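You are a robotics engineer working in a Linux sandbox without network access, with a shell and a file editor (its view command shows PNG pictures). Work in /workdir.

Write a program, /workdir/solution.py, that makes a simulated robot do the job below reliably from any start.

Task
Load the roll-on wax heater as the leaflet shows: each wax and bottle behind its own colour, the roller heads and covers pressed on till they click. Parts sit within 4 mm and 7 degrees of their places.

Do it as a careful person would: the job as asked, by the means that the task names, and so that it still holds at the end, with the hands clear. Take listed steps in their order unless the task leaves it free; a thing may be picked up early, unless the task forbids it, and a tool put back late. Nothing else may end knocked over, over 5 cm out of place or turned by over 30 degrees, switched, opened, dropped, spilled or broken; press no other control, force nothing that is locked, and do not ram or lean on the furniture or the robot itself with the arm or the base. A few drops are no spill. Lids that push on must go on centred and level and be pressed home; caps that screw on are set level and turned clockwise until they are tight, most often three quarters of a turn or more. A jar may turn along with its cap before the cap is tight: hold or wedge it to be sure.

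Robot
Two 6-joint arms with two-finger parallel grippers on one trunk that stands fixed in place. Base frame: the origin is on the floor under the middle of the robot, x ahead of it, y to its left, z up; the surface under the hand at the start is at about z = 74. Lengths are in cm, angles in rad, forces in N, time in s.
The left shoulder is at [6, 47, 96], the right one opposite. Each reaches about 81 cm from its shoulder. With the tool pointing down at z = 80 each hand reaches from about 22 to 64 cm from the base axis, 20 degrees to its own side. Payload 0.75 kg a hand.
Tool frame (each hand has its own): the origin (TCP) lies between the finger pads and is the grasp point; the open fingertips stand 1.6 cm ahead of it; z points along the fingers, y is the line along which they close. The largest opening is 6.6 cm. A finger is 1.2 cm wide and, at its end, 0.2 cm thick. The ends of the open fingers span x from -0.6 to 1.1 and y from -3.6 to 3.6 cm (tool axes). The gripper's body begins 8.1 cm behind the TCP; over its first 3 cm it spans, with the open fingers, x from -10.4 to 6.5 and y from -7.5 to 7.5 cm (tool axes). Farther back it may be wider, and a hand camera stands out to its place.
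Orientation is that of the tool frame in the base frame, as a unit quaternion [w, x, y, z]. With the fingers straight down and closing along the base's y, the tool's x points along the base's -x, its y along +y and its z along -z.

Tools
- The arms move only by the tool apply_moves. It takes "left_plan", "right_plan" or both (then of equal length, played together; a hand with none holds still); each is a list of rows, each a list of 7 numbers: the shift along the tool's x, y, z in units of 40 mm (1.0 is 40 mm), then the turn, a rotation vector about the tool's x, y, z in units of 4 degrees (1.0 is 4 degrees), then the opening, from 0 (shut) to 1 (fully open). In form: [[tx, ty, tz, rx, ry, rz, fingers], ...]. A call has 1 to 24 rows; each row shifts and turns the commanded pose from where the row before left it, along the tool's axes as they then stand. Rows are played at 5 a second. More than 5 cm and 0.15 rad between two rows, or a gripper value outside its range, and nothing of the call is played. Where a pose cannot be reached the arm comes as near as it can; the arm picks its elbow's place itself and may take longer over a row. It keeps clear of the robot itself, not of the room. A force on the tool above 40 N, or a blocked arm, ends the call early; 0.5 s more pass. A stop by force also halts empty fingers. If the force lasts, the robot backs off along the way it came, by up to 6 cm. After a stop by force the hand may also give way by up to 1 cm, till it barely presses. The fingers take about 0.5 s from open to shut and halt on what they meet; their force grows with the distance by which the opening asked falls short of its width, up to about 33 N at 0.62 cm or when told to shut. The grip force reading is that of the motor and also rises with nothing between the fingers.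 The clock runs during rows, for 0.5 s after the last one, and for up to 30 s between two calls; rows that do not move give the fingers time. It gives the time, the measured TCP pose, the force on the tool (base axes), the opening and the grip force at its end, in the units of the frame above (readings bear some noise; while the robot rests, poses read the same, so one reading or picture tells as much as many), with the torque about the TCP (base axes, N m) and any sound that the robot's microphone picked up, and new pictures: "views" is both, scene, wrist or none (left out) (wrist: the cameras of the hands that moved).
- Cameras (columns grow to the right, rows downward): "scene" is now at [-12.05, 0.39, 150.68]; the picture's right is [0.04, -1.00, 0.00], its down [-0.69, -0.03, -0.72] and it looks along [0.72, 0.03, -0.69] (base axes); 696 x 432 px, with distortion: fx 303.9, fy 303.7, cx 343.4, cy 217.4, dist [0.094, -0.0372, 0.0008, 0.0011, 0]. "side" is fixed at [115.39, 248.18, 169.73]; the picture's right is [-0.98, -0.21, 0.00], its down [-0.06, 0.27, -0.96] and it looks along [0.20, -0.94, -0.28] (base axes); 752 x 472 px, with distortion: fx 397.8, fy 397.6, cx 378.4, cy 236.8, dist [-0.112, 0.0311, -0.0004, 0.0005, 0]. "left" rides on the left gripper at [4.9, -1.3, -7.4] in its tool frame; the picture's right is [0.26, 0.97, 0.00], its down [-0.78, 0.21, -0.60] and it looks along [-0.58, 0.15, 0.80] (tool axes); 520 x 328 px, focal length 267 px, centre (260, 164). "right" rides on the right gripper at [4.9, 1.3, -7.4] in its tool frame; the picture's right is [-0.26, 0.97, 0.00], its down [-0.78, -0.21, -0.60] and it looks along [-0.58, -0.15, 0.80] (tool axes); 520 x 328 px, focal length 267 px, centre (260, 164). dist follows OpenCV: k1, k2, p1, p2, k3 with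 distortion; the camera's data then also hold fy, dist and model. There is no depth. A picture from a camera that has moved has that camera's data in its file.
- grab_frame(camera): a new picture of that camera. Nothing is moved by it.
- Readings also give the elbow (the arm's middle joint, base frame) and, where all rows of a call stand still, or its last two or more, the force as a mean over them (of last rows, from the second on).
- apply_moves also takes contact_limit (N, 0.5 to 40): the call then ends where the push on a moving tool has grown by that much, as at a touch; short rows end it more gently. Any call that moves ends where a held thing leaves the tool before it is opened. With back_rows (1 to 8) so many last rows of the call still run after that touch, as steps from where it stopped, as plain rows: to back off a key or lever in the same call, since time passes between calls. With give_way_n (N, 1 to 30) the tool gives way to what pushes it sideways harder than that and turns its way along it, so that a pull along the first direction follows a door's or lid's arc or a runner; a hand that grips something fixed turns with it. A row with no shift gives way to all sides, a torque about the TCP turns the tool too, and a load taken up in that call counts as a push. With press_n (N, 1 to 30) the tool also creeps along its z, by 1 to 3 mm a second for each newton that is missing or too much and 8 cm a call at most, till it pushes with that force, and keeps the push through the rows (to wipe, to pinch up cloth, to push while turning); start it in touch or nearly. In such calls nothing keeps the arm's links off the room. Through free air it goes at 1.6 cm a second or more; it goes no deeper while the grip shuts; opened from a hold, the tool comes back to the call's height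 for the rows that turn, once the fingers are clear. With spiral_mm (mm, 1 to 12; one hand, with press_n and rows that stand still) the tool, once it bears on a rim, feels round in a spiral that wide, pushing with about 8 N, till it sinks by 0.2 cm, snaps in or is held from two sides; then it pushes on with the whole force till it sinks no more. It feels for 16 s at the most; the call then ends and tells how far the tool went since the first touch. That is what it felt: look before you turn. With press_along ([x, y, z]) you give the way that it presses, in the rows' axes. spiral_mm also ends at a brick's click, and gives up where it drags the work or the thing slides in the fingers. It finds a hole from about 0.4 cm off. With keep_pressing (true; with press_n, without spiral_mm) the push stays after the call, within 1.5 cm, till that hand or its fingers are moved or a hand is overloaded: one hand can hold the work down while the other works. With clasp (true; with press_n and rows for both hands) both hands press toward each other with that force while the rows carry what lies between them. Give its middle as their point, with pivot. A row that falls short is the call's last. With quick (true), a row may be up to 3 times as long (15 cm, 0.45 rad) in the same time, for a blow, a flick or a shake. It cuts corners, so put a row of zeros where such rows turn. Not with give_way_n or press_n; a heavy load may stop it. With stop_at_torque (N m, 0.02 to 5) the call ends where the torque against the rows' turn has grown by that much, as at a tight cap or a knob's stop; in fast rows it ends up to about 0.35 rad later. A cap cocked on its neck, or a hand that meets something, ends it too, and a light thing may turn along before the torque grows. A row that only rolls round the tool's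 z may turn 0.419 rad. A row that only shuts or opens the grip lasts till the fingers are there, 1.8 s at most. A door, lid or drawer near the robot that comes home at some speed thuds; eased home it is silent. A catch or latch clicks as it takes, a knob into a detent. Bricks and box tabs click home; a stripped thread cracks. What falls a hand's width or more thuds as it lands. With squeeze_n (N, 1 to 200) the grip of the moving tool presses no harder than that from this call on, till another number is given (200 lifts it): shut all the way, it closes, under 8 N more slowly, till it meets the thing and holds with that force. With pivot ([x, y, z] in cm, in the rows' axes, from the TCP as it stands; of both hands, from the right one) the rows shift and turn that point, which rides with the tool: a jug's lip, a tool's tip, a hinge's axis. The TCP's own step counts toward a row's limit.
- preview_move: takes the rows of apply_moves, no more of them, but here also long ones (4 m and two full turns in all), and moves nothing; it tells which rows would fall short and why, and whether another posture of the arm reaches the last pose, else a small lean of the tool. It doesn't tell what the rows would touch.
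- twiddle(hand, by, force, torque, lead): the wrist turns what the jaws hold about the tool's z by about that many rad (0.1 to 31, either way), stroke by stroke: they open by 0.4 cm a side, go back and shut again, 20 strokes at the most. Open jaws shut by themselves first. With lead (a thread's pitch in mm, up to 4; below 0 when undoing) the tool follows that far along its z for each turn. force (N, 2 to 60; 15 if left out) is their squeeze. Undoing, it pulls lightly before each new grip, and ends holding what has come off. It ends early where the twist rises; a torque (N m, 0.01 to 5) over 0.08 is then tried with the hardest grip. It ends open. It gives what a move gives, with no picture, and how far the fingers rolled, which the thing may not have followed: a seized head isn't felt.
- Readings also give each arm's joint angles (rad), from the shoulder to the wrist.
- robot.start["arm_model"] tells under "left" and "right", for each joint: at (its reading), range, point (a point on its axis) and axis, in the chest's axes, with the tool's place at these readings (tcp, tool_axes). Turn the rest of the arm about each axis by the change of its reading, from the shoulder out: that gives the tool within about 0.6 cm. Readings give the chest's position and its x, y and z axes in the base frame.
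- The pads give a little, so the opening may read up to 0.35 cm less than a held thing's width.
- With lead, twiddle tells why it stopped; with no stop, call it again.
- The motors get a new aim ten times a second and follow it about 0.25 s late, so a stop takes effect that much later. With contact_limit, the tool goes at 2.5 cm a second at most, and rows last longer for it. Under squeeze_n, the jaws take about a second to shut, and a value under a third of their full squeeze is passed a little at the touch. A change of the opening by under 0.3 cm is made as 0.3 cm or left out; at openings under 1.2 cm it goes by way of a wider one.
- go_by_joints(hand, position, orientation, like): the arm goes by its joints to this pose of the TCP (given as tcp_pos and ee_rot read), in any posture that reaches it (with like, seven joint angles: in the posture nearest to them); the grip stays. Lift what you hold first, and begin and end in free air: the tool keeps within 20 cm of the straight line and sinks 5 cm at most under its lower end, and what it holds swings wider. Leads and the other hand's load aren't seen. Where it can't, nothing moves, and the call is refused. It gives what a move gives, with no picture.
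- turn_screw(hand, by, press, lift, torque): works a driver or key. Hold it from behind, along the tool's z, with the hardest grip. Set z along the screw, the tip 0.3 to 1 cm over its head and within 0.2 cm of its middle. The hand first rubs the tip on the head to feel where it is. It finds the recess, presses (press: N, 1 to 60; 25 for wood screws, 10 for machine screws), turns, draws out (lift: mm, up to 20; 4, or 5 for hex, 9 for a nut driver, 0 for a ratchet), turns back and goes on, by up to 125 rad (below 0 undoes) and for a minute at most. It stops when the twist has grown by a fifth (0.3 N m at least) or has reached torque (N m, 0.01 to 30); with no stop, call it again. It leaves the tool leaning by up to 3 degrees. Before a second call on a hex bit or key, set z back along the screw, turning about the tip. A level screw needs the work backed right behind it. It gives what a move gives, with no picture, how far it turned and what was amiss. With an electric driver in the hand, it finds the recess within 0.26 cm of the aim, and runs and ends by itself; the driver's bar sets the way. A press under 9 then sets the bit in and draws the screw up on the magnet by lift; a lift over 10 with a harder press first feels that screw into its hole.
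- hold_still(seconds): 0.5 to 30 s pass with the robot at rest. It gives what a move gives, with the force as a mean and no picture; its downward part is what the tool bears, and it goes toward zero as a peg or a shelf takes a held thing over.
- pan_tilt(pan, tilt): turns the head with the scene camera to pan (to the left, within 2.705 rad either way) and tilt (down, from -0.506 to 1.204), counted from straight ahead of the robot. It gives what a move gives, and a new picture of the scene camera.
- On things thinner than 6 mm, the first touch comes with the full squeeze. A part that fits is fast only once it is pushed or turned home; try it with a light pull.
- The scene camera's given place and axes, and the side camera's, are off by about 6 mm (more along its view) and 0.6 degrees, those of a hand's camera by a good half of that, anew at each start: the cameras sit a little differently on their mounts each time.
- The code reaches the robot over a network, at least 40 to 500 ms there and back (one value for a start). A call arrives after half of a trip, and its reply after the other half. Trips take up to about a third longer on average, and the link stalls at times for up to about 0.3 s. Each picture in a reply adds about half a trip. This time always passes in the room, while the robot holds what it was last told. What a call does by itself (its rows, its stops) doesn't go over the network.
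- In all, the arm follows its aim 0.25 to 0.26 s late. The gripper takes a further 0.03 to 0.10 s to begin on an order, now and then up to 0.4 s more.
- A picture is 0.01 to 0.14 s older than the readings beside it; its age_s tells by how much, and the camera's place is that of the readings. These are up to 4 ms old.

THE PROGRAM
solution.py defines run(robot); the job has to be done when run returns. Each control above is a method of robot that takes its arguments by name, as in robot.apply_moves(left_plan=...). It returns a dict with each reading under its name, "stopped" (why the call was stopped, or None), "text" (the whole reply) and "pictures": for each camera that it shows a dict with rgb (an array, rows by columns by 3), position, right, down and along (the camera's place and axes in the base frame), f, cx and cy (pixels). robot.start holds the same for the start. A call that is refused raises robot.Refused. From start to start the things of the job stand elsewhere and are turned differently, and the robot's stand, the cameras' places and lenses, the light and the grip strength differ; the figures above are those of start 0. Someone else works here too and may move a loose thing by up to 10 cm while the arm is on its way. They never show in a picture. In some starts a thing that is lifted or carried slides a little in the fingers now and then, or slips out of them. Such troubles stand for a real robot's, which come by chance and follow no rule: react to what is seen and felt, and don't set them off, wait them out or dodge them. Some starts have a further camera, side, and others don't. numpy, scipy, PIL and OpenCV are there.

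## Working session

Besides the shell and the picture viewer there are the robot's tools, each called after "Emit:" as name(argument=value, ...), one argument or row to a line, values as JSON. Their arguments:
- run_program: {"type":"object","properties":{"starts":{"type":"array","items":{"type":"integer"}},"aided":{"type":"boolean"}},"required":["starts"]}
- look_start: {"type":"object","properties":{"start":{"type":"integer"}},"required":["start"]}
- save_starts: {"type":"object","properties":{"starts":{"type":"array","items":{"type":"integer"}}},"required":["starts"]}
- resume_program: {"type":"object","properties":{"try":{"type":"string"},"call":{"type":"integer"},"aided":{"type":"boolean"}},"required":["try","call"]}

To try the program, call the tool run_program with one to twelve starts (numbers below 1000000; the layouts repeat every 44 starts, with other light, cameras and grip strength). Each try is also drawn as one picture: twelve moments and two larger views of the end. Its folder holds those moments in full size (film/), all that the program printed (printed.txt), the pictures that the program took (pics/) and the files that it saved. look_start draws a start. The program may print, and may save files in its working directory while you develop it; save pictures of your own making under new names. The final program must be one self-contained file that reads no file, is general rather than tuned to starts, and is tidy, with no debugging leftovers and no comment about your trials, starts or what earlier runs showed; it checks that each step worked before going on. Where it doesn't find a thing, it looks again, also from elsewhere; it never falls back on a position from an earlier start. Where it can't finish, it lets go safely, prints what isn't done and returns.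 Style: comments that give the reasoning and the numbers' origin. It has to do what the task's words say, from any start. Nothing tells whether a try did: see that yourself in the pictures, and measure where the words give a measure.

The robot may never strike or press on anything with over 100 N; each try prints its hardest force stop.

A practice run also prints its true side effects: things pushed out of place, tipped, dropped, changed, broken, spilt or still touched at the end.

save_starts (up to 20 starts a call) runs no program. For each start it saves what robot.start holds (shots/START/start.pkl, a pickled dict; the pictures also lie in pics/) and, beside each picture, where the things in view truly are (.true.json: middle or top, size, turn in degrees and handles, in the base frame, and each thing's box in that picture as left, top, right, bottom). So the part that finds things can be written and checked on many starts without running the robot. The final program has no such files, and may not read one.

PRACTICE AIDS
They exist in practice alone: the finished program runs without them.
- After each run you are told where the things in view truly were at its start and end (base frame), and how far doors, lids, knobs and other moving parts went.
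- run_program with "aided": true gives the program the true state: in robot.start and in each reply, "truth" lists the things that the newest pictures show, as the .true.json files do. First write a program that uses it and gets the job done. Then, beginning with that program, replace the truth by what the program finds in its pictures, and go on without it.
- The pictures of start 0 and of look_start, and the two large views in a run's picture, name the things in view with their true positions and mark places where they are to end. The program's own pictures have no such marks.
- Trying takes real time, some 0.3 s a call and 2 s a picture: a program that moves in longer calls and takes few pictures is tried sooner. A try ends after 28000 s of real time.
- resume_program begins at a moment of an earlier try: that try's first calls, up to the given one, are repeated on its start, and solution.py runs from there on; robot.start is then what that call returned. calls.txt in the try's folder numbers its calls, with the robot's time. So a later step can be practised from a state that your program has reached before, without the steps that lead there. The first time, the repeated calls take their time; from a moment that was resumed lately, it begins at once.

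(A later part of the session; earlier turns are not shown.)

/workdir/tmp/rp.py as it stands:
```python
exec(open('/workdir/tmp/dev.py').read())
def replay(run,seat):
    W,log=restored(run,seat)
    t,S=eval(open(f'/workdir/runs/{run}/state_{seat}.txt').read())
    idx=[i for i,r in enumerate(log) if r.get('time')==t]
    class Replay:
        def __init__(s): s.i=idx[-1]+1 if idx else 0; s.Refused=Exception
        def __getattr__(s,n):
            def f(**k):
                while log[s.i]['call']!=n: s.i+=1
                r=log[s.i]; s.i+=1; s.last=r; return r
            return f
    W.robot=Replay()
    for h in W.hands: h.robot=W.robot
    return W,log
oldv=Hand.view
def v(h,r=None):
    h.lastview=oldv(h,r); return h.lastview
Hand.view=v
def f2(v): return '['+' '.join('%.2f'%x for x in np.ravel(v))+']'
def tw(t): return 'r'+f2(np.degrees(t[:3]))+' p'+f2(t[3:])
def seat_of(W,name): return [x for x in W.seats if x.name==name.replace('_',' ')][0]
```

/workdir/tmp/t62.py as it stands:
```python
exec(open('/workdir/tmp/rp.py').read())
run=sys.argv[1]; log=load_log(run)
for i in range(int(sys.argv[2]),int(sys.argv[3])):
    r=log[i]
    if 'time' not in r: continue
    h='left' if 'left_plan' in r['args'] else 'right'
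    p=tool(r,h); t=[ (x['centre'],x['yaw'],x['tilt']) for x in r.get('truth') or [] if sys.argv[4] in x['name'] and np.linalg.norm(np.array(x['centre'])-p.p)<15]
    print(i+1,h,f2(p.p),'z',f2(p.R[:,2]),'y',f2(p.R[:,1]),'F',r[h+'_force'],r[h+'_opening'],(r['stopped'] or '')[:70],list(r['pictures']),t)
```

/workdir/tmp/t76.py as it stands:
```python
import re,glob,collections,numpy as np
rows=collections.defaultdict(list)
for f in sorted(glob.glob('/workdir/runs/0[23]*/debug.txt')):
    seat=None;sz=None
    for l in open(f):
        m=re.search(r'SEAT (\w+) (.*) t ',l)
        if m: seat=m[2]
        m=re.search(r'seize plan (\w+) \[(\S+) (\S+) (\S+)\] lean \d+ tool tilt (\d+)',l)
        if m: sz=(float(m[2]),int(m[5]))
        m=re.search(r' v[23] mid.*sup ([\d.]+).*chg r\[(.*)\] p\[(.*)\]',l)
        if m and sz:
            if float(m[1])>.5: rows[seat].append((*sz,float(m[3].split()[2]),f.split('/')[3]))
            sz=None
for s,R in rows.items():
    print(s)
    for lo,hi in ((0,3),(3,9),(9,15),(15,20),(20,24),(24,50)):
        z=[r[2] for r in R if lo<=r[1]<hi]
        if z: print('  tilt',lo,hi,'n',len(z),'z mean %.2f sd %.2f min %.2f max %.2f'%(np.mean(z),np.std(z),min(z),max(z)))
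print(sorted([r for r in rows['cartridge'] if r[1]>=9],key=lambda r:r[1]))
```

```bash
cd /workdir; python3 tmp/t62.py 035_start82 243 262 "rose wax" | cut -c1-230; python3 tmp/t62.py 035_start3201 303 320 "rose wax" | cut -c1-230; python3 tmp/t76.py
```

```text
244 right [27.41 -0.23 86.47] z [-0.03 0.08 -1.00] y [-1.00 0.07 0.04] F [0.6, 1.9, 18.9] 2.34  [] [([28.0, -0.4, 82.6], -88.0, 1)]
245 right [27.45 -0.23 85.81] z [-0.03 0.08 -1.00] y [-1.00 0.07 0.04] F [-0.9, 0.0, 23.3] 2.34  [] [([28.0, -0.4, 81.9], -88.0, 1)]
246 right [27.45 -0.23 85.79] z [-0.03 0.08 -1.00] y [-1.00 0.07 0.04] F [-1.5, -0.5, 28.9] 2.34  [] [([28.0, -0.4, 81.9], -88.0, 1)]
247 right [27.38 -0.25 85.90] z [-0.04 0.08 -1.00] y [-1.00 0.07 0.04] F [-1.3, 0.5, -3.6] 2.34  [] [([27.9, -0.4, 82.0], -88.0, 1)]
248 right [27.32 -0.28 86.04] z [-0.04 0.07 -1.00] y [-1.00 0.07 0.04] F [0.0, -1.8, -2.5] 4.21  [] [([27.9, -0.4, 81.9], -88.0, 1)]
249 right [27.28 -0.33 91.96] z [-0.05 0.07 -1.00] y [-1.00 0.06 0.05] F [1.1, 0.9, -2.5] 4.21  [] [([27.9, -0.4, 81.9], -88.0, 1)]
251 left [28.33 15.27 101.02] z [-0.06 -0.44 -0.90] y [0.98 -0.18 0.03] F [-2.2, 2.6, -1.5] 6.59  [] []
252 left [37.85 9.97 89.75] z [-0.47 -0.29 -0.84] y [0.56 -0.83 -0.03] F [0.2, 0.0, 1.2] 6.59  ['left'] []
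253 right [28.41 0.92 91.96] z [-0.01 0.11 -0.99] y [-1.00 0.07 0.02] F [-0.6, -2.7, 0.7] 0.66  [] [([27.9, -0.4, 81.9], -88.0, 1)]
254 right [28.55 0.75 90.17] z [-0.00 0.11 -0.99] y [-1.00 0.08 0.01] F [0.1, 1.5, 1.7] 0.66  [] [([27.9, -0.4, 81.9], -88.0, 1)]
255 right [28.60 0.82 88.89] z [-0.01 0.11 -0.99] y [-1.00 0.08 0.02] F [0.3, -0.1, 0.1] 0.66  [] [([27.9, -0.4, 81.9], -88.0, 1)]
256 right [28.82 0.54 88.33] z [-0.01 0.10 -0.99] y [-1.00 0.08 0.02] F [1.4, 1.5, 7.3] 0.66  [] [([27.9, -0.4, 81.9], -88.0, 1)]
257 right [28.82 0.53 88.30] z [-0.01 0.10 -0.99] y [-1.00 0.08 0.01] F [0.1, -0.8, 11.7] 0.62  [] [([27.9, -0.4, 81.9], -88.0, 1)]
258 right [28.83 0.54 88.31] z [-0.01 0.10 -0.99] y [-1.00 0.08 0.01] F [0.0, -0.6, 7.4] 0.66  [] [([27.9, -0.4, 81.9], -88.0, 1)]
259 right [28.79 0.59 90.39] z [-0.01 0.10 -1.00] y [-1.00 0.08 0.02] F [1.6, 3.3, -1.4] 0.66  [] [([27.9, -0.4, 81.9], -88.0, 1)]
260 right [28.80 0.43 91.07] z [-0.01 0.09 -1.00] y [-1.00 0.08 0.02] F [0.4, 1.3, -2.3] 6.59  [] [([27.9, -0.4, 81.9], -88.0, 1)]
262 left [28.33 16.10 102.09] z [-0.05 -0.44 -0.90] y [0.98 -0.17 0.03] F [-1.6, 2.0, -2.0] 6.59  [] []
304 right [28.36 -0.28 85.28] z [0.02 0.01 -1.00] y [-1.00 0.04 -0.02] F [0.7, 0.5, 33.8] 2.33  [] [([28.4, -0.3, 81.7], -89.0, 1)]
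305 right [28.29 -0.35 85.32] z [0.02 0.01 -1.00] y [-1.00 0.04 -0.02] F [0.4, 0.4, -4.0] 2.33  [] [([28.4, -0.4, 81.7], -89.0, 1)]
306 right [28.36 -0.34 85.38] z [0.02 0.01 -1.00] y [-1.00 0.04 -0.02] F [0.8, 1.5, -0.7] 4.22  [] [([28.3, -0.4, 81.7], -89.0, 1)]
307 right [28.32 -0.40 90.90] z [0.02 -0.00 -1.00] y [-1.00 0.04 -0.02] F [0.3, -0.7, -2.1] 4.22  [] [([28.3, -0.4, 81.7], -89.0, 1)]
309 left [28.89 15.20 101.47] z [-0.08 -0.46 -0.88] y [0.99 -0.15 -0.01] F [-1.4, 3.0, -0.1] 6.6  [] []
310 left [16.83 12.00 94.07] z [0.29 -0.41 -0.86] y [0.80 0.60 -0.01] F [-0.1, -0.9, 1.1] 6.6  ['left'] []
311 right [28.71 0.37 91.39] z [0.00 0.01 -1.00] y [-1.00 -0.02 -0.00] F [-2.0, -5.1, -1.4] 0.65  [] [([28.3, -0.4, 81.7], -89.0, 1)]
312 right [28.82 0.46 89.75] z [0.00 0.01 -1.00] y [-1.00 -0.02 -0.00] F [0.1, 0.9, 1.0] 0.65  [] [([28.3, -0.4, 81.7], -89.0, 1)]
313 right [28.88 0.55 88.49] z [0.00 0.01 -1.00] y [-1.00 -0.02 -0.00] F [0.3, 0.8, 1.5] 0.65  [] [([28.3, -0.4, 81.7], -89.0, 1)]
314 right [28.85 0.50 88.39] z [-0.00 0.01 -1.00] y [-1.00 -0.02 -0.00] F [-1.3, -1.8, 7.5] 0.65  [] [([28.3, -0.5, 81.7], -89.0, 1)]
315 right [28.77 0.41 88.42] z [-0.00 0.00 -1.00] y [-1.00 -0.02 0.00] F [-1.1, -2.4, 4.6] 0.65  [] [([28.3, -0.5, 81.7], -89.0, 1)]
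316 right [28.71 0.50 89.93] z [-0.01 -0.00 -1.00] y [-1.00 -0.02 0.01] F [0.5, -0.4, -2.2] 0.65  [] [([28.3, -0.4, 81.7], -89.0, 1)]
317 right [28.73 0.34 90.78] z [-0.02 -0.01 -1.00] y [-1.00 -0.01 0.02] F [0.2, 0.4, -2.5] 6.6  [] [([28.3, -0.4, 81.7], -89.0, 1)]
319 left [28.99 16.07 102.69] z [-0.09 -0.47 -0.88] y [0.99 -0.16 -0.01] F [-2.8, 1.6, -1.0] 6.6  [] []
320 left [38.39 9.84 90.66] z [-0.46 -0.35 -0.82] y [0.59 -0.81 0.01] F [0.1, 0.8, 0.6] 6.6  ['left'] []
cover
  tilt 0 3 n 63 z mean 0.11 sd 0.21 min -0.43 max 0.66
  tilt 3 9 n 11 z mean 0.42 sd 0.29 min -0.20 max 0.75
  tilt 9 15 n 3 z mean -0.06 sd 0.08 min -0.17 max 0.02
  tilt 15 20 n 37 z mean 0.07 sd 0.28 min -0.66 max 0.59
  tilt 20 24 n 1 z mean 0.41 sd 0.00 min 0.41 max 0.41
  tilt 24 50 n 4 z mean 0.08 sd 0.37 min -0.36 max 0.66
hand piece
  tilt 0 3 n 61 z mean -0.01 sd 0.25 min -0.71 max 0.56
  tilt 3 9 n 30 z mean 0.13 sd 0.60 min -2.37 max 0.78
  tilt 9 15 n 23 z mean 0.08 sd 0.46 min -0.94 max 0.78
  tilt 15 20 n 13 z mean 0.26 sd 0.49 min -1.14 max 0.87
  tilt 20 24 n 2 z mean 0.74 sd 0.01 min 0.74 max 0.75
  tilt 24 50 n 7 z mean 0.33 sd 0.58 min -0.85 max 0.82
cartridge
  tilt 0 3 n 44 z mean -0.10 sd 0.28 min -0.69 max 0.85
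  tilt 3 9 n 12 z mean 0.47 sd 0.25 min 0.06 max 1.01
  tilt 9 15 n 9 z mean 0.61 sd 0.25 min 0.09 max 0.92
  tilt 15 20 n 25 z mean 0.21 sd 0.54 min -1.05 max 1.09
  tilt 20 24 n 5 z mean 0.94 sd 0.48 min 0.38 max 1.52
  tilt 24 50 n 23 z mean -0.05 sd 0.56 min -1.20 max 1.01
roller head
  tilt 0 3 n 74 z mean -0.09 sd 0.24 min -0.68 max 0.36
  tilt 3 9 n 1 z mean -0.32 sd 0.00 min -0.32 max -0.32
  tilt 9 15 n 4 z mean -0.30 sd 0.18 min -0.50 max -0.02
  tilt 15 20 n 33 z mean -0.11 sd 0.33 min -0.72 max 0.55
  tilt 20 24 n 2 z mean -0.30 sd 0.53 min -0.83 max 0.23
  tilt 24 50 n 3 z mean 0.04 sd 0.12 min -0.07 max 0.20
bottle
  tilt 0 3 n 13 z mean 0.16 sd 0.23 min -0.33 max 0.53
  tilt 9 15 n 66 z mean 0.23 sd 0.32 min -1.27 max 0.78
  tilt 24 50 n 1 z mean 0.03 sd 0.00 min 0.03 max 0.03
[(41.66, 10, 0.29, '026_start10'), (65.05, 12, 0.78, '026_start9'), (67.58, 12, 0.74, '028_start25'), (65.16, 12, 0.78, '028_start27'), (67.57, 12, 0.55, '029_start25'), (64.81, 12, 0.63, '033_start35'), (65.26, 12, 0.92, '035_start3007'), (65.28, 12, 0.73, '035_start3403'), (64.77, 12, 0.09, '035_start39'), (68.22, 17, 0.44, '021_start2'), (65.05, 17, 0.9, '028_start26'), (65.05, 17, 0.8, '029_start26'), (64.98, 17, 0.94, '029_start32'), (68.21, 17, 0.86, '035_start3302'), (61.21, 18, -0.24, '021_start2'), (50.92, 18, 0.24, '021_start3'), (55.36, 18, 0.44, '028_start20'), (58.0, 18, -0.12, '028_start24'), (60.5, 18, -0.46, '028_start25'), (57.98, 18, -0.11, '028_start27'), (53.95, 18, 0.69, '028_start29'), (63.11, 18, 0.76, '028_start31'), (55.37, 18, 0.51, '029_start20'), (60.5, 18, -0.2, '029_start25'), (57.21, 18, 0.17, '029_start30'), (63.05, 18, 1.09, '029_start31'), (58.01, 18, 0.16, '029_start32'), (52.7, 18, -0.22, '033_start34'), (56.83, 18, 0.32, '033_start37'), (62.46, 18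, -0.6, '033_start38'), (55.42, 18, 0.53, '035_start3100'), (62.04, 18, -0.35, '035_start3201'), (61.29, 18, -0.27, '035_start3302'), (62.98, 19, -1.05, '035_start82'), (69.99, 22, 0.38, '028_start31'), (69.99, 22, 1.52, '029_start31'), (68.82, 22, 1.31, '029_start33'), (70.23, 22, 0.38, '033_start38'), (68.98, 22, 1.11, '035_start3201'), (57.54, 25, -0.67, '021_start4'), (57.75, 25, -1.2, '021_start6'), (62.78, 25, 0.24, '026_start10'), (41.94, 25, -0.73, '026_start8'), (58.02, 25, 0.25, '026_start9'), (56.38, 25, 0.01, '028_start21'), (55.71, 25, 0.22, '028_start22'), (58.07, 25, -0.1, '028_start23'), (58.09, 25, -0.84, '028_start26'), (58.01, 25, -0.0, '028_start28'), (57.16, 25, -0.01, '028_start30'), (58.01, 25, 0.11, '029_start23'), (58.04, 25, -0.16, '029_start26'), (62.05, 25, 0.23, '029_start33'), (58.0, 25, 0.12, '033_start1003'), (57.19, 25, 0.43, '033_start2010'), (58.02, 25, -0.21, '033_start35'), (55.52, 25, -0.2, '033_start36'), (58.08, 25, 0.9, '035_start3007'), (58.03, 25, 0.79, '035_start3403'), (58.01, 25, -0.76, '035_start39'), (57.95, 25, -0.67, '035_start83'), (70.38, 27, 1.01, '035_start82')]
```

```bash
cd /workdir; awk '/SEAT aloe hand piece/{f=1} f{print; n++} n>62{exit}' runs/035_start3201/debug.txt | cut -c1-200; grep -n -B3 -A22 "no free way" runs/035_start82/debug.txt | head -50 | cut -c1-200
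```

```text
#104 SEAT aloe hand piece t 328.7 cpu 66
  #104 seize plan left [70.54 42.00 78.67] lean 0 tool tilt 28 w 3.8/5.6 true [70.5, 42.0, 78.7] tilt 0 yaw -88.0
  #106 confirm True r[0.00 0.00 -0.01] p[-0.03 -0.03 0.01] err [0.01 -0.00 -0.06] [0.00 -0.11 0.52]
  #107 confirm True r[-0.00 0.00 -0.19] p[-0.03 0.03 0.01] err [0.00 -0.00 -0.08] [0.06 -0.46 0.67]
      #111 l miss r[-0.49 1.32 -0.06] p[-0.20 -0.15 -0.98] F [1.90 -0.50 -4.00] w 3.91 
      #113 l miss r[-0.56 0.04 -0.04] p[-0.18 0.07 0.37] F [-3.40 3.90 -1.10] w 3.91 
      #114 l miss r[-0.41 -0.24 -0.13] p[-0.25 -0.09 0.36] F [0.70 -1.20 0.30] w 3.84 
   #117 v2 mid [8.12 0.34 15.44] foot [9.18 -0.14 11.36] yaw 0.1 lean 15.9 sup 0.79/149 true mid [8.11 0.36 15.40] yaw -1 tilt 16 | chg r[-14.26 6.48 -0.61] p[-0.66 -1.05 -0.85]
      #118 l miss r[-0.47 -0.29 -0.01] p[0.02 0.01 0.33] F [-0.40 1.20 0.40] w 3.84 
      #119 l miss r[0.09 0.12 0.09] p[-0.05 0.07 -0.20] F [-1.80 5.10 -2.10] w 3.84 
      #120 l miss r[-2.52 -0.66 -1.01] p[-0.88 -1.29 1.77] F [-0.20 -5.60 6.90] w 3.72 
      #121 l miss r[-1.73 -0.32 -0.57] p[-0.83 -0.86 1.09] F [-1.00 -4.30 5.60] w 3.72 
      #122 l miss r[-0.29 0.20 -0.18] p[-0.52 -0.44 -0.01] F [0.10 -6.60 3.90] w 3.72 
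   #123 v1 mid [8.59 0.19 7.99] foot [8.54 0.20 3.74] yaw -0.2 lean 0.7 sup 0.26/88 true mid [7.50 0.17 10.20] yaw 9 tilt 55 | chg r[1.01 -0.26 -0.02] p[-0.01 -0.07 -0.09]
!!! aloe hand piece: the held part is not to be seen
      #124 l miss r[2.24 0.35 0.52] p[0.92 0.73 -1.31] F [0.50 -1.70 -2.10] w 3.72 
      #126 l miss r[-0.60 0.15 0.32] p[0.21 0.20 -0.26] F [2.80 -5.90 -0.60] w 3.72 
      #127 l miss r[-3.25 -0.16 -0.42] p[-0.88 -1.07 0.60] F [1.00 0.00 1.10] w 3.72 
      #128 l miss r[-3.47 -0.27 -0.29] p[-0.76 -1.30 0.80] F [0.10 -1.00 0.60] w 3.72 
      #129 l miss r[-0.37 0.73 -0.56] p[-0.67 -0.47 -0.21] F [-2.50 2.10 0.90] w 3.72 
      #130 l miss r[-0.48 0.40 -0.31] p[-0.49 -0.54 -0.16] F [-2.00 1.80 1.10] w 6.6 
  #131 set down [42.00 16.45 78.25] lean 0
  #132-134 inspect [39.74 15.37 77.27] lean 90 sc 0.74 -> [39.67 15.34 77.14] lean 90 sup 0.77 true [39.8, 15.5, 77.2] tilt 90 yaw 3.0
  #134 seize plan_move left [39.67 15.34 77.14] lean 90 tool tilt 30 w 3.8/5.6 true [39.8, 15.5, 77.2] tilt 90 yaw 3.0
  #135 confirm True r[0.00 0.00 -0.14] p[-0.05 0.04 0.01] err [0.00 -0.01 -0.05] [-1.28 -1.67 0.53]
  #136 confirm True r[-0.00 0.01 0.13] p[0.19 0.11 0.01] err [0.00 0.00 -0.08] [-1.17 -1.05 0.57]
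      #139 l miss r[0.13 0.33 -0.08] p[-0.09 0.01 -0.27] F [0.40 0.20 -4.50] w 3.72 
      #141 l miss r[-0.67 -0.27 -0.26] p[0.02 -0.27 0.76] F [-1.70 1.30 1.70] w 3.1 
!!! aloe hand piece: the part has left the fingers (opening 3.1 cm)
#146 dock [26.53 1.03 74.00] -89.4 [([27.6, -0.4, 75.7], -89.0)]
  #148-150 inspect [42.40 2.92 78.44] lean 1 sc 0.68 -> [42.64 2.87 78.16] lean 2 sup 0.74 true [42.0, 3.0, 78.2] tilt 0 yaw -91.0
  #150 seize plan left [42.64 2.87 78.16] lean 2 tool tilt 10 w 3.8/5.6 true [42.0, 3.0, 78.2] tilt 0 yaw -91.0
  #151 confirm True r[0.01 -0.00 0.43] p[-0.27 0.09 0.03] err [0.02 -0.01 -0.16] [-2.09 -0.40 2.67]
  #152 confirm True r[0.00 -0.00 0.28] p[-0.16 0.03 0.01] err [0.00 -0.00 -0.06] [-1.88 -0.42 2.63]
      #155 l miss r[0.99 0.87 0.35] p[-0.22 0.18 -1.38] F [0.50 -1.70 -3.50] w 3.72 
      #156 l miss r[1.37 0.63 -0.27] p[-0.49 0.05 -1.43] F [2.40 -3.00 -3.00] w 3.72 
      #157 l miss r[-0.22 -0.18 -0.69] p[0.15 0.21 0.75] F [0.10 -0.20 0.60] w 3.72 
   #162 v2 mid [7.65 0.89 16.28] foot [7.75 0.75 12.04] yaw 1.1 lean 2.3 sup 0.80/148 true mid [7.72 0.97 16.30] yaw 1 tilt 3 | chg r[-1.04 2.14 1.74] p[-0.18 0.07 -0.56]
      #163 l miss r[-0.35 -0.24 0.06] p[0.55 0.16 0.61] F [0.20 -1.00 0.40] w 3.72 
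      #164 l miss r[-0.03 -0.14 -0.36] p[0.13 -0.05 0.09] F [0.80 -0.30 -0.80] w 3.72 
      #165 l miss r[-0.04 0.05 -0.15] p[0.03 -0.03 0.14] F [0.20 0.10 0.10] w 3.72 
      #166 l miss r[-0.12 -0.19 -0.11] p[0.02 -0.01 0.17] F [-0.50 -0.20 0.60] w 3.72 
      #167 l miss r[0.05 0.31 -0.10] p[-0.15 0.08 -0.04] F [-0.20 0.40 -0.70] w 3.72 
   #168 v1 mid [7.90 0.46 8.20] foot [7.93 0.46 3.95] yaw -0.6 lean 0.3 sup 0.74/84 true mid [8.01 0.66 8.40] yaw -1 tilt 1 | chg r[-0.38 -0.40 -0.48] p[-0.11 -0.01 0.14]
      #169 l miss r[-0.10 0.07 -0.04] p[0.06 -0.09 0.44] F [-1.30 3.60 9.30] w 3.72 
      #170 l miss r[-0.16 0.00 0.06] p[0.07 -0.05 0.40] F [-3.30 5.20 13.40] w 3.72 
  #171 TROUBLE the left arm: stopped in row 2 (left hand): it sank and bears again, or is held from two sides 
      #172 l miss r[0.17 -0.35 -0.14] p[-0.04 -0.04 -0.11] F [2.20 -3.00 9.20] w 3.72 
      #173 l miss r[0.17 -0.35 -0.14] p[-0.05 -0.04 0.00] F [2.00 -2.30 3.30] w 3.72 
      #174 l miss r[0.17 -0.35 -0.14] p[-0.05 -0.04 0.01] F [-0.40 0.30 -0.50] w 5.61 
   #178 v2 mid [8.04 0.75 5.61] foot [8.04 0.79 1.36] yaw 0.1 lean 0.5 sup 0.75/176 true mid [8.11 0.76 5.60] yaw 0 tilt 0 | chg r[-0.16 -0.16 0.23] p[0.03 -0.02 0.01]
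#178 SEAT aloe cartridge t 561.5 cpu 104
  #178 seize plan right [54.96 -36.12 79.69] lean 0 tool tilt 0 w 2.4/4.2 true [55.4, -35.5, 79.7] tilt 0 yaw -79.0
  #180 confirm True r[0.00 0.04 2.17] p[0.43 0.64 0.02] err [0.02 0.03 -0.08] [-0.29 0.55 -1.48]
  #181 confirm True r[-0.03 0.21 0.26] p[-0.11 0.03 0.00] err [0.01 0.03 -0.01] [-0.36 0.57 -1.73]
      #184 r miss r[-0.21 0.64 0.01] p[-0.14 0.01 -0.42] F [0.70 0.60 -3.90] w 2.33 
      #186 r miss r[0.46 0.12 0.02] p[-0.16 0.11 -0.08] F [3.90 2.70 -1.80] w 2.33 
      #187 r miss r[-0.15 -0.12 0.07] p[-0.30 -0.13 0.14] F [-2.50 -4.90 -1.90] w 2.33 
   #190 v2 mid [8.37 0.96 18.01] foot [8.38 1.08 12.71] yaw 1.4 lean 1.3 sup 0.82/177 true mid [8.42 0.95 18.10] yaw 1 tilt 1 | chg r[0.02 -1.16 1.20] p[0.57 -0.17 0.23]
      #191 r miss r[0.06 -0.30 -0.20] p[-0.21 -0.07 0.12] F [0.90 1.00 1.50] w 2.33 
      #192 r miss r[-0.10 -0.29 0.12] p[0.01 0.08 0.01] F [0.50 0.00 0.10] w 2.33 
      #193 r miss r[-0.26 -0.13 0.12] p[-0.06 -0.02 0.03] F [-0.30 -0.40 0.50] w 2.33 
      #194 r miss r[-0.10 -0.13 0.12] p[-0.01 0.05 0.06] F [-0.50 0.60 1.00] w 2.33 
29-      #72 l miss r[-0.22 0.90 -0.31] p[-0.05 -0.09 -0.94] F [-1.30 -0.10 -4.20] w 3.74 
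30-      #74 l miss r[-0.07 0.17 -0.17] p[-0.17 -0.16 -0.20] F [-4.30 3.90 -1.60] w 3.74 
31-      #75 l miss r[0.04 0.04 -0.35] p[0.07 -0.25 -0.16] F [0.40 -1.00 0.60] w 3.74 
32:!!! rose hand piece: the right hand has no free way
33-      #79 l miss r[0.53 0.50 0.03] p[0.20 -0.22 -0.54] F [3.70 -5.10 -1.50] w 3.74 
34-      #80 l miss r[-0.27 0.13 0.27] p[-0.03 -0.14 -0.11] F [0.00 0.10 0.60] w 3.74 
35-      #81 l miss r[-0.38 0.25 0.16] p[0.02 -0.25 -0.06] F [0.50 0.00 0.40] w 3.74 
36-  #82 TROUBLE the left arm: stopped in row 6 (left hand): the force on the tool changed by as much as was asked 
37-      #83 l miss r[0.00 -0.00 0.11] p[0.01 0.01 0.00] F [-0.40 0.80 0.20] w 6.59 
38-  #84 set down [42.00 22.36 78.25] lean 0
39-  #85-87 inspect [42.03 22.04 78.42] lean 0 sc 0.65 -> [41.98 22.02 78.27] lean 1 sup 0.76 true [42.0, 21.8, 78.2] tilt 0 yaw -178.0
40-  #87 seize plan left [41.98 22.02 78.27] lean 1 tool tilt 1 w 3.8/5.6 true [42.0, 21.8, 78.2] tilt 0 yaw -178.0
41-  #88 confirm True r[-0.01 -0.01 -0.42] p[0.20 -0.01 -0.01] err [-0.00 -0.01 0.03] [4.34 0.75 -0.26]
42-  #89 confirm True r[-0.04 -0.07 -0.21] p[0.13 0.22 -0.08] err [-0.00 0.00 0.15] [1.26 5.62 -0.14]
43-  #90 confirm True r[0.01 0.02 -0.17] p[-0.07 -0.16 -0.00] err [-0.00 0.01 0.00] [3.62 0.07 -0.45]
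44-  #91 confirm True r[-0.02 -0.04 0.49] p[0.09 0.19 -0.04] err [-0.00 0.00 0.12] [0.84 5.08 -0.35]
45-  #92 confirm True r[0.01 0.02 -0.46] p[-0.10 -0.19 0.00] err [0.00 0.01 -0.02] [3.56 0.06 -0.47]
46-      #95 l miss r[0.46 0.47 -0.45] p[-0.18 0.11 -0.36] F [0.70 0.10 -3.80] w 3.71 
47-      #96 l miss r[0.17 -0.20 -0.20] p[-0.04 0.16 -0.21] F [-3.50 2.40 -1.60] w 3.71 
48-      #97 l miss r[-0.44 -0.62 -0.03] p[0.10 -0.05 -0.13] F [0.80 -0.30 0.50] w 3.71 
49-   #101 v2 mid [0.11 0.66 15.81] foot [0.25 0.59 11.57] yaw 0.2 lean 2.2 sup 0.78/155 true mid [0.12 0.70 15.80] yaw 0 tilt 2 | chg r[-1.53 1.53 0.24] p[-0.34 -0.15 -0.15]
50-      #102 l miss r[-0.25 -0.76 -0.14] p[0.36 -0.16 -0.15] F [-0.30 0.80 -0.50] w 3.71 
51-      #103 l miss r[0.15 -0.20 0.04] p[0.01 0.01 -0.07] F [0.80 -1.70 0.80] w 3.71 
52-      #104 l miss r[0.15 -0.19 -0.29] p[0.06 -0.12 0.14] F [1.20 -1.20 0.30] w 3.71 
53-      #105 l miss r[-0.02 -0.21 0.20] p[0.07 -0.18 0.15] F [0.50 -0.80 0.40] w 3.71 
54-      #106 l miss r[-0.18 0.13 -0.36] p[-0.14 -0.01 0.04] F [0.30 -0.80 0.60] w 3.71 
```

```bash
cd /workdir; python3 tmp/t62.py 035_start3201 106 124 "hand piece" | cut -c1-250; ls runs/035_start3201/m01[12]*
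```

```text
107 left [68.30 43.25 85.13] z [0.36 -0.32 -0.88] y [-0.93 -0.04 -0.36] F [-4.9, 0.2, 0.1] 6.6  ['left'] [([70.5, 42.0, 78.7], -88.0, 0)]
108 left [70.54 41.84 81.22] z [0.36 -0.31 -0.88] y [-0.93 -0.04 -0.37] F [-6.2, -0.1, 0.0] 5.61  [] [([70.5, 42.0, 78.7], -88.0, 0)]
109 left [67.56 41.78 80.50] z [0.35 -0.31 -0.89] y [-0.93 -0.04 -0.36] F [5.7, 0.9, -0.2] 3.81  [] [([68.2, 42.0, 79.1], -88.0, 22)]
110 left [67.57 41.77 80.54] z [0.35 -0.31 -0.88] y [-0.93 -0.04 -0.36] F [5.9, 0.7, 0.8] 3.72  [] [([68.2, 42.0, 79.1], -88.0, 22)]
111 left [67.37 41.62 84.06] z [0.33 -0.31 -0.89] y [-0.94 -0.04 -0.34] F [1.9, -0.5, -4.0] 3.91  [] [([68.2, 41.6, 80.8], -93.0, 18)]
112 right [17.02 -16.00 91.46] z [0.40 0.39 -0.83] y [-0.66 0.75 0.04] F [1.1, 3.3, -0.9] 6.6  [] []
113 left [37.42 3.28 91.41] z [0.08 -0.32 -0.94] y [-1.00 -0.03 -0.08] F [-3.4, 3.9, -1.1] 3.91  [] [([37.4, 3.1, 88.1], -91.0, 16)]
114 left [28.33 -8.43 92.94] z [0.00 -0.31 -0.95] y [-1.00 -0.02 0.00] F [0.7, -1.2, 0.3] 3.84  [] [([28.1, -8.6, 89.6], -90.0, 16)]
116 right [28.51 -21.70 93.88] z [-0.05 0.47 -0.88] y [-0.99 -0.10 0.00] F [-2.6, -2.0, 0.0] 6.6  [] [([28.0, -8.6, 89.5], -90.0, 16)]
117 right [37.11 -17.16 88.01] z [-0.53 0.42 -0.74] y [-0.63 -0.78 0.01] F [0.5, -0.2, 1.8] 6.6  ['right'] [([28.1, -8.5, 89.4], -90.0, 16)]
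118 left [27.54 -6.83 92.91] z [0.12 -0.07 -0.99] y [-0.99 -0.02 -0.12] F [-0.4, 1.2, 0.4] 3.84  [] [([28.4, -0.4, 79.6], 91.0, 0), ([27.6, -6.2, 89.6], -90.0, 1)]
119 left [27.47 -6.77 92.38] z [0.11 -0.06 -0.99] y [-0.99 -0.02 -0.11] F [-1.8, 5.1, -2.1] 3.84  [] [([28.4, -0.4, 79.6], 91.0, 0), ([27.5, -6.1, 89.1], -90.0, 0)]
120 left [27.16 -9.54 87.96] z [0.12 -0.11 -0.99] y [-0.99 -0.00 -0.12] F [-0.2, -5.6, 6.9] 3.72  [] [([28.4, -0.3, 79.6], 91.0, 0), ([27.4, -8.0, 85.9], -85.0, 35)]
121 left [27.55 -10.05 86.58] z [0.12 -0.09 -0.99] y [-0.99 -0.01 -0.12] F [-1.0, -4.3, 5.6] 3.72  [] [([28.4, -0.4, 79.6], 91.0, 0), ([27.7, -8.4, 84.8], -84.0, 42)]
122 left [27.86 -9.63 85.48] z [0.11 -0.07 -0.99] y [-0.99 -0.01 -0.11] F [0.1, -6.6, 3.9] 3.72  [] [([28.4, -0.1, 80.0], 91.0, 6), ([27.9, -7.9, 84.2], -80.0, 55)]
124 left [27.78 -6.07 93.67] z [0.10 -0.03 -0.99] y [-0.99 -0.02 -0.10] F [0.5, -1.7, -2.1] 3.72  [] [([28.4, 0.0, 80.0], 91.0, 7), ([27.8, -4.2, 92.6], -79.0, 60)]
runs/035_start3201/m0117.jpg
runs/035_start3201/m0123.jpg
```

```bash
cd /workdir; cat tmp/dry.py; cat tmp/both.sh; cat tmp/sub.py
```

```text
exec(open('/workdir/tmp/rp.py').read())
Arm.LAG=Arm.LAG*0; Arm.STIFFNESS=Arm.STIFFNESS*1e6
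class Sim:
    def __init__(s,st): s.start=st; s.P={n:tool(st,n) for n in ('left','right')}; s.w={'left':6.6,'right':6.6}; s.n=0; s.rows=0
    def reply(s):
        r=dict(stopped=None,text='',heard='snap',pictures={})
        for n,p in s.P.items():
            q=Rotation.from_matrix(p.R).as_quat(); r.update({n+'_tcp_pos':p.p,n+'_ee_rot':[q[3],*q[:3]],n+'_opening':s.w[n],n+'_force':[0,0,0]})
        return r
    def apply_moves(s,**k):
        s.n+=1
        for n in s.P:
            for row in k.get(n+'_plan',[]):
                s.rows+=1; s.P[n]=s.P[n]*Pose(4*np.array(row[:3]),Rotation.from_rotvec(np.radians(4*np.array(row[3:6]))).as_matrix()); s.w[n]=row[6]*6.6 or s.thick
        return s.reply()
    Refused=KeyError
def world(s,seed):
    rng=np.random.default_rng(seed); st=pickle.load(open(f'shots/{s}/start.pkl','rb'))
    Hand.calibrate=lambda h,p:setattr(h,'mount',Pose((4.9,-1.3*h.side,-7.4)))
    W=Job(Sim(st)); B=true_bodies(truth_of(s)); K={h.name:(rng.normal(size=3)*1.6,rng.normal(size=(3,6))*1.2,rng.uniform(0,6,6)) for h in W.hands}
    def see(h):
        a,b,c=K[h.name]; q=h.joints(h.read); h.error=(rng.normal(size=3)*.1,Rotation.from_rotvec(np.radians(a+b@np.sin(q+c)+rng.normal(size=3)*.5)).as_matrix()); h.errors.append((q,h.error))
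    key={'piece':'honey hand piece','roller':'honey roller head','cover':'honey cover','clean':'blue bottle','oil':'purple bottle','honey':'honey cartridge','rose':'rose cartridge','aloe':'aloe cartridge'}
    for b in B:
        if 'dock' in b.name: W.dock=b; continue
        b.shape=seat_of(W,[v for k,v in key.items() if k in b.name][0]).kind.shape
        if not any(np.linalg.norm(b.pose.p-x.pose.p)<1 for x in W.loose): W.loose.append(b)
    W.confirm=lambda h,r,p:(see(h),True)[1]
    W.sight_dock=lambda h,r:(see(h),True)[1]
    W.watch=lambda w,r=None:see(w); W.search=lambda s:None; ys=np.array([b.pose.p[1] for b in W.loose])-W.dock.pose.p[1]; W.aisle=W.dock.pose.p[1]+(ys[ys>0].min()+ys[ys<0].max())/2; W.half=(ys[ys>0].min()-ys[ys<0].max())/2
    def sight(seat,both=True):
        h=seat.hand; W.look(seat,both)
        h.hold=(h.hold*Pose(rng.normal(size=3)*.08,Rotation.from_rotvec(np.radians(rng.normal(size=3)*(2 if not h.trimmed else .2))).as_matrix())); h.held.pose=h.pose*h.hold; return True
    W.sight=sight
    def measure(v,p,s): p.support=1; return 1
    W.measure=measure
    W.find_dock=lambda:[W.park(h) for h in W.hands]
    W.home=standing(*(W.HOME.p+rng.uniform(-1,1,3)*(1,1,0)),-90+rng.normal()*2)
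    return W
if __name__=='__main__':
  for s in range(int(sys.argv[1]),int(sys.argv[2]) if len(sys.argv)>2 else 40,2):
    W=world(s,s+int(sys.argv[3]) if len(sys.argv)>3 else s); t0=time.time(); out=f'{s} n{len(W.loose)}'
    try:
        W.find_dock(); W.robot.thick=4.9; W.slide_dock()
    except Trouble as e: out+=f' DOCK {e}'
    W.move_load(W.home)
    for seat in W.seats:
        W.robot.thick=seat.kind.thickness-.1; W.set_down=lambda h:(_ for _ in ()).throw(Trouble('needs move'))
        try:
            h=W.take(seat); tilt=np.degrees(np.arcsin(h.hold.R[0,2])); W.put(h,seat); W.secure(seat); out+=f' {h.name[0]}{tilt:.0f}'
        except Trouble as e:
            import traceback
            if any(b.shape is seat.kind.shape for b in W.loose) or any(h.held for h in W.hands) or seat.part: out+=f' [{seat.name}: {e} @{[f.name for f in traceback.extract_tb(e.__traceback__)][1:]}]'
            c=sorted((b for b in W.loose if b.shape is seat.kind.shape),key=lambda b:b.pose.p[0])
            if c and not seat.part and not any(h.held for h in W.hands): W.loose.remove(c[0])
            seat.part=Body(seat.kind.shape,W.place_of(seat))
            for h in W.hands: h.held=None; h.read=h.aim=h.command=W.robot.P[h.name]=Pose((24,52*h.side,100),DOWN)
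    print(out,'| calls',W.robot.n,'rows',W.robot.rows,'%.0fs'%(time.time()-t0),flush=True)
#!/bin/bash
f=$1; shift
OMP_NUM_THREADS=1 python3 $f 0 "$@" > tmp/o1 2>&1 & OMP_NUM_THREADS=1 python3 $f 1 "$@" > tmp/o2 2>&1; wait; cat tmp/o1 tmp/o2
def sub(p,a,b):
    s=open(p).read(); assert s.count(a)==1,(p,a,s.count(a)); open(p,'w').write(s.replace(a,b))
```

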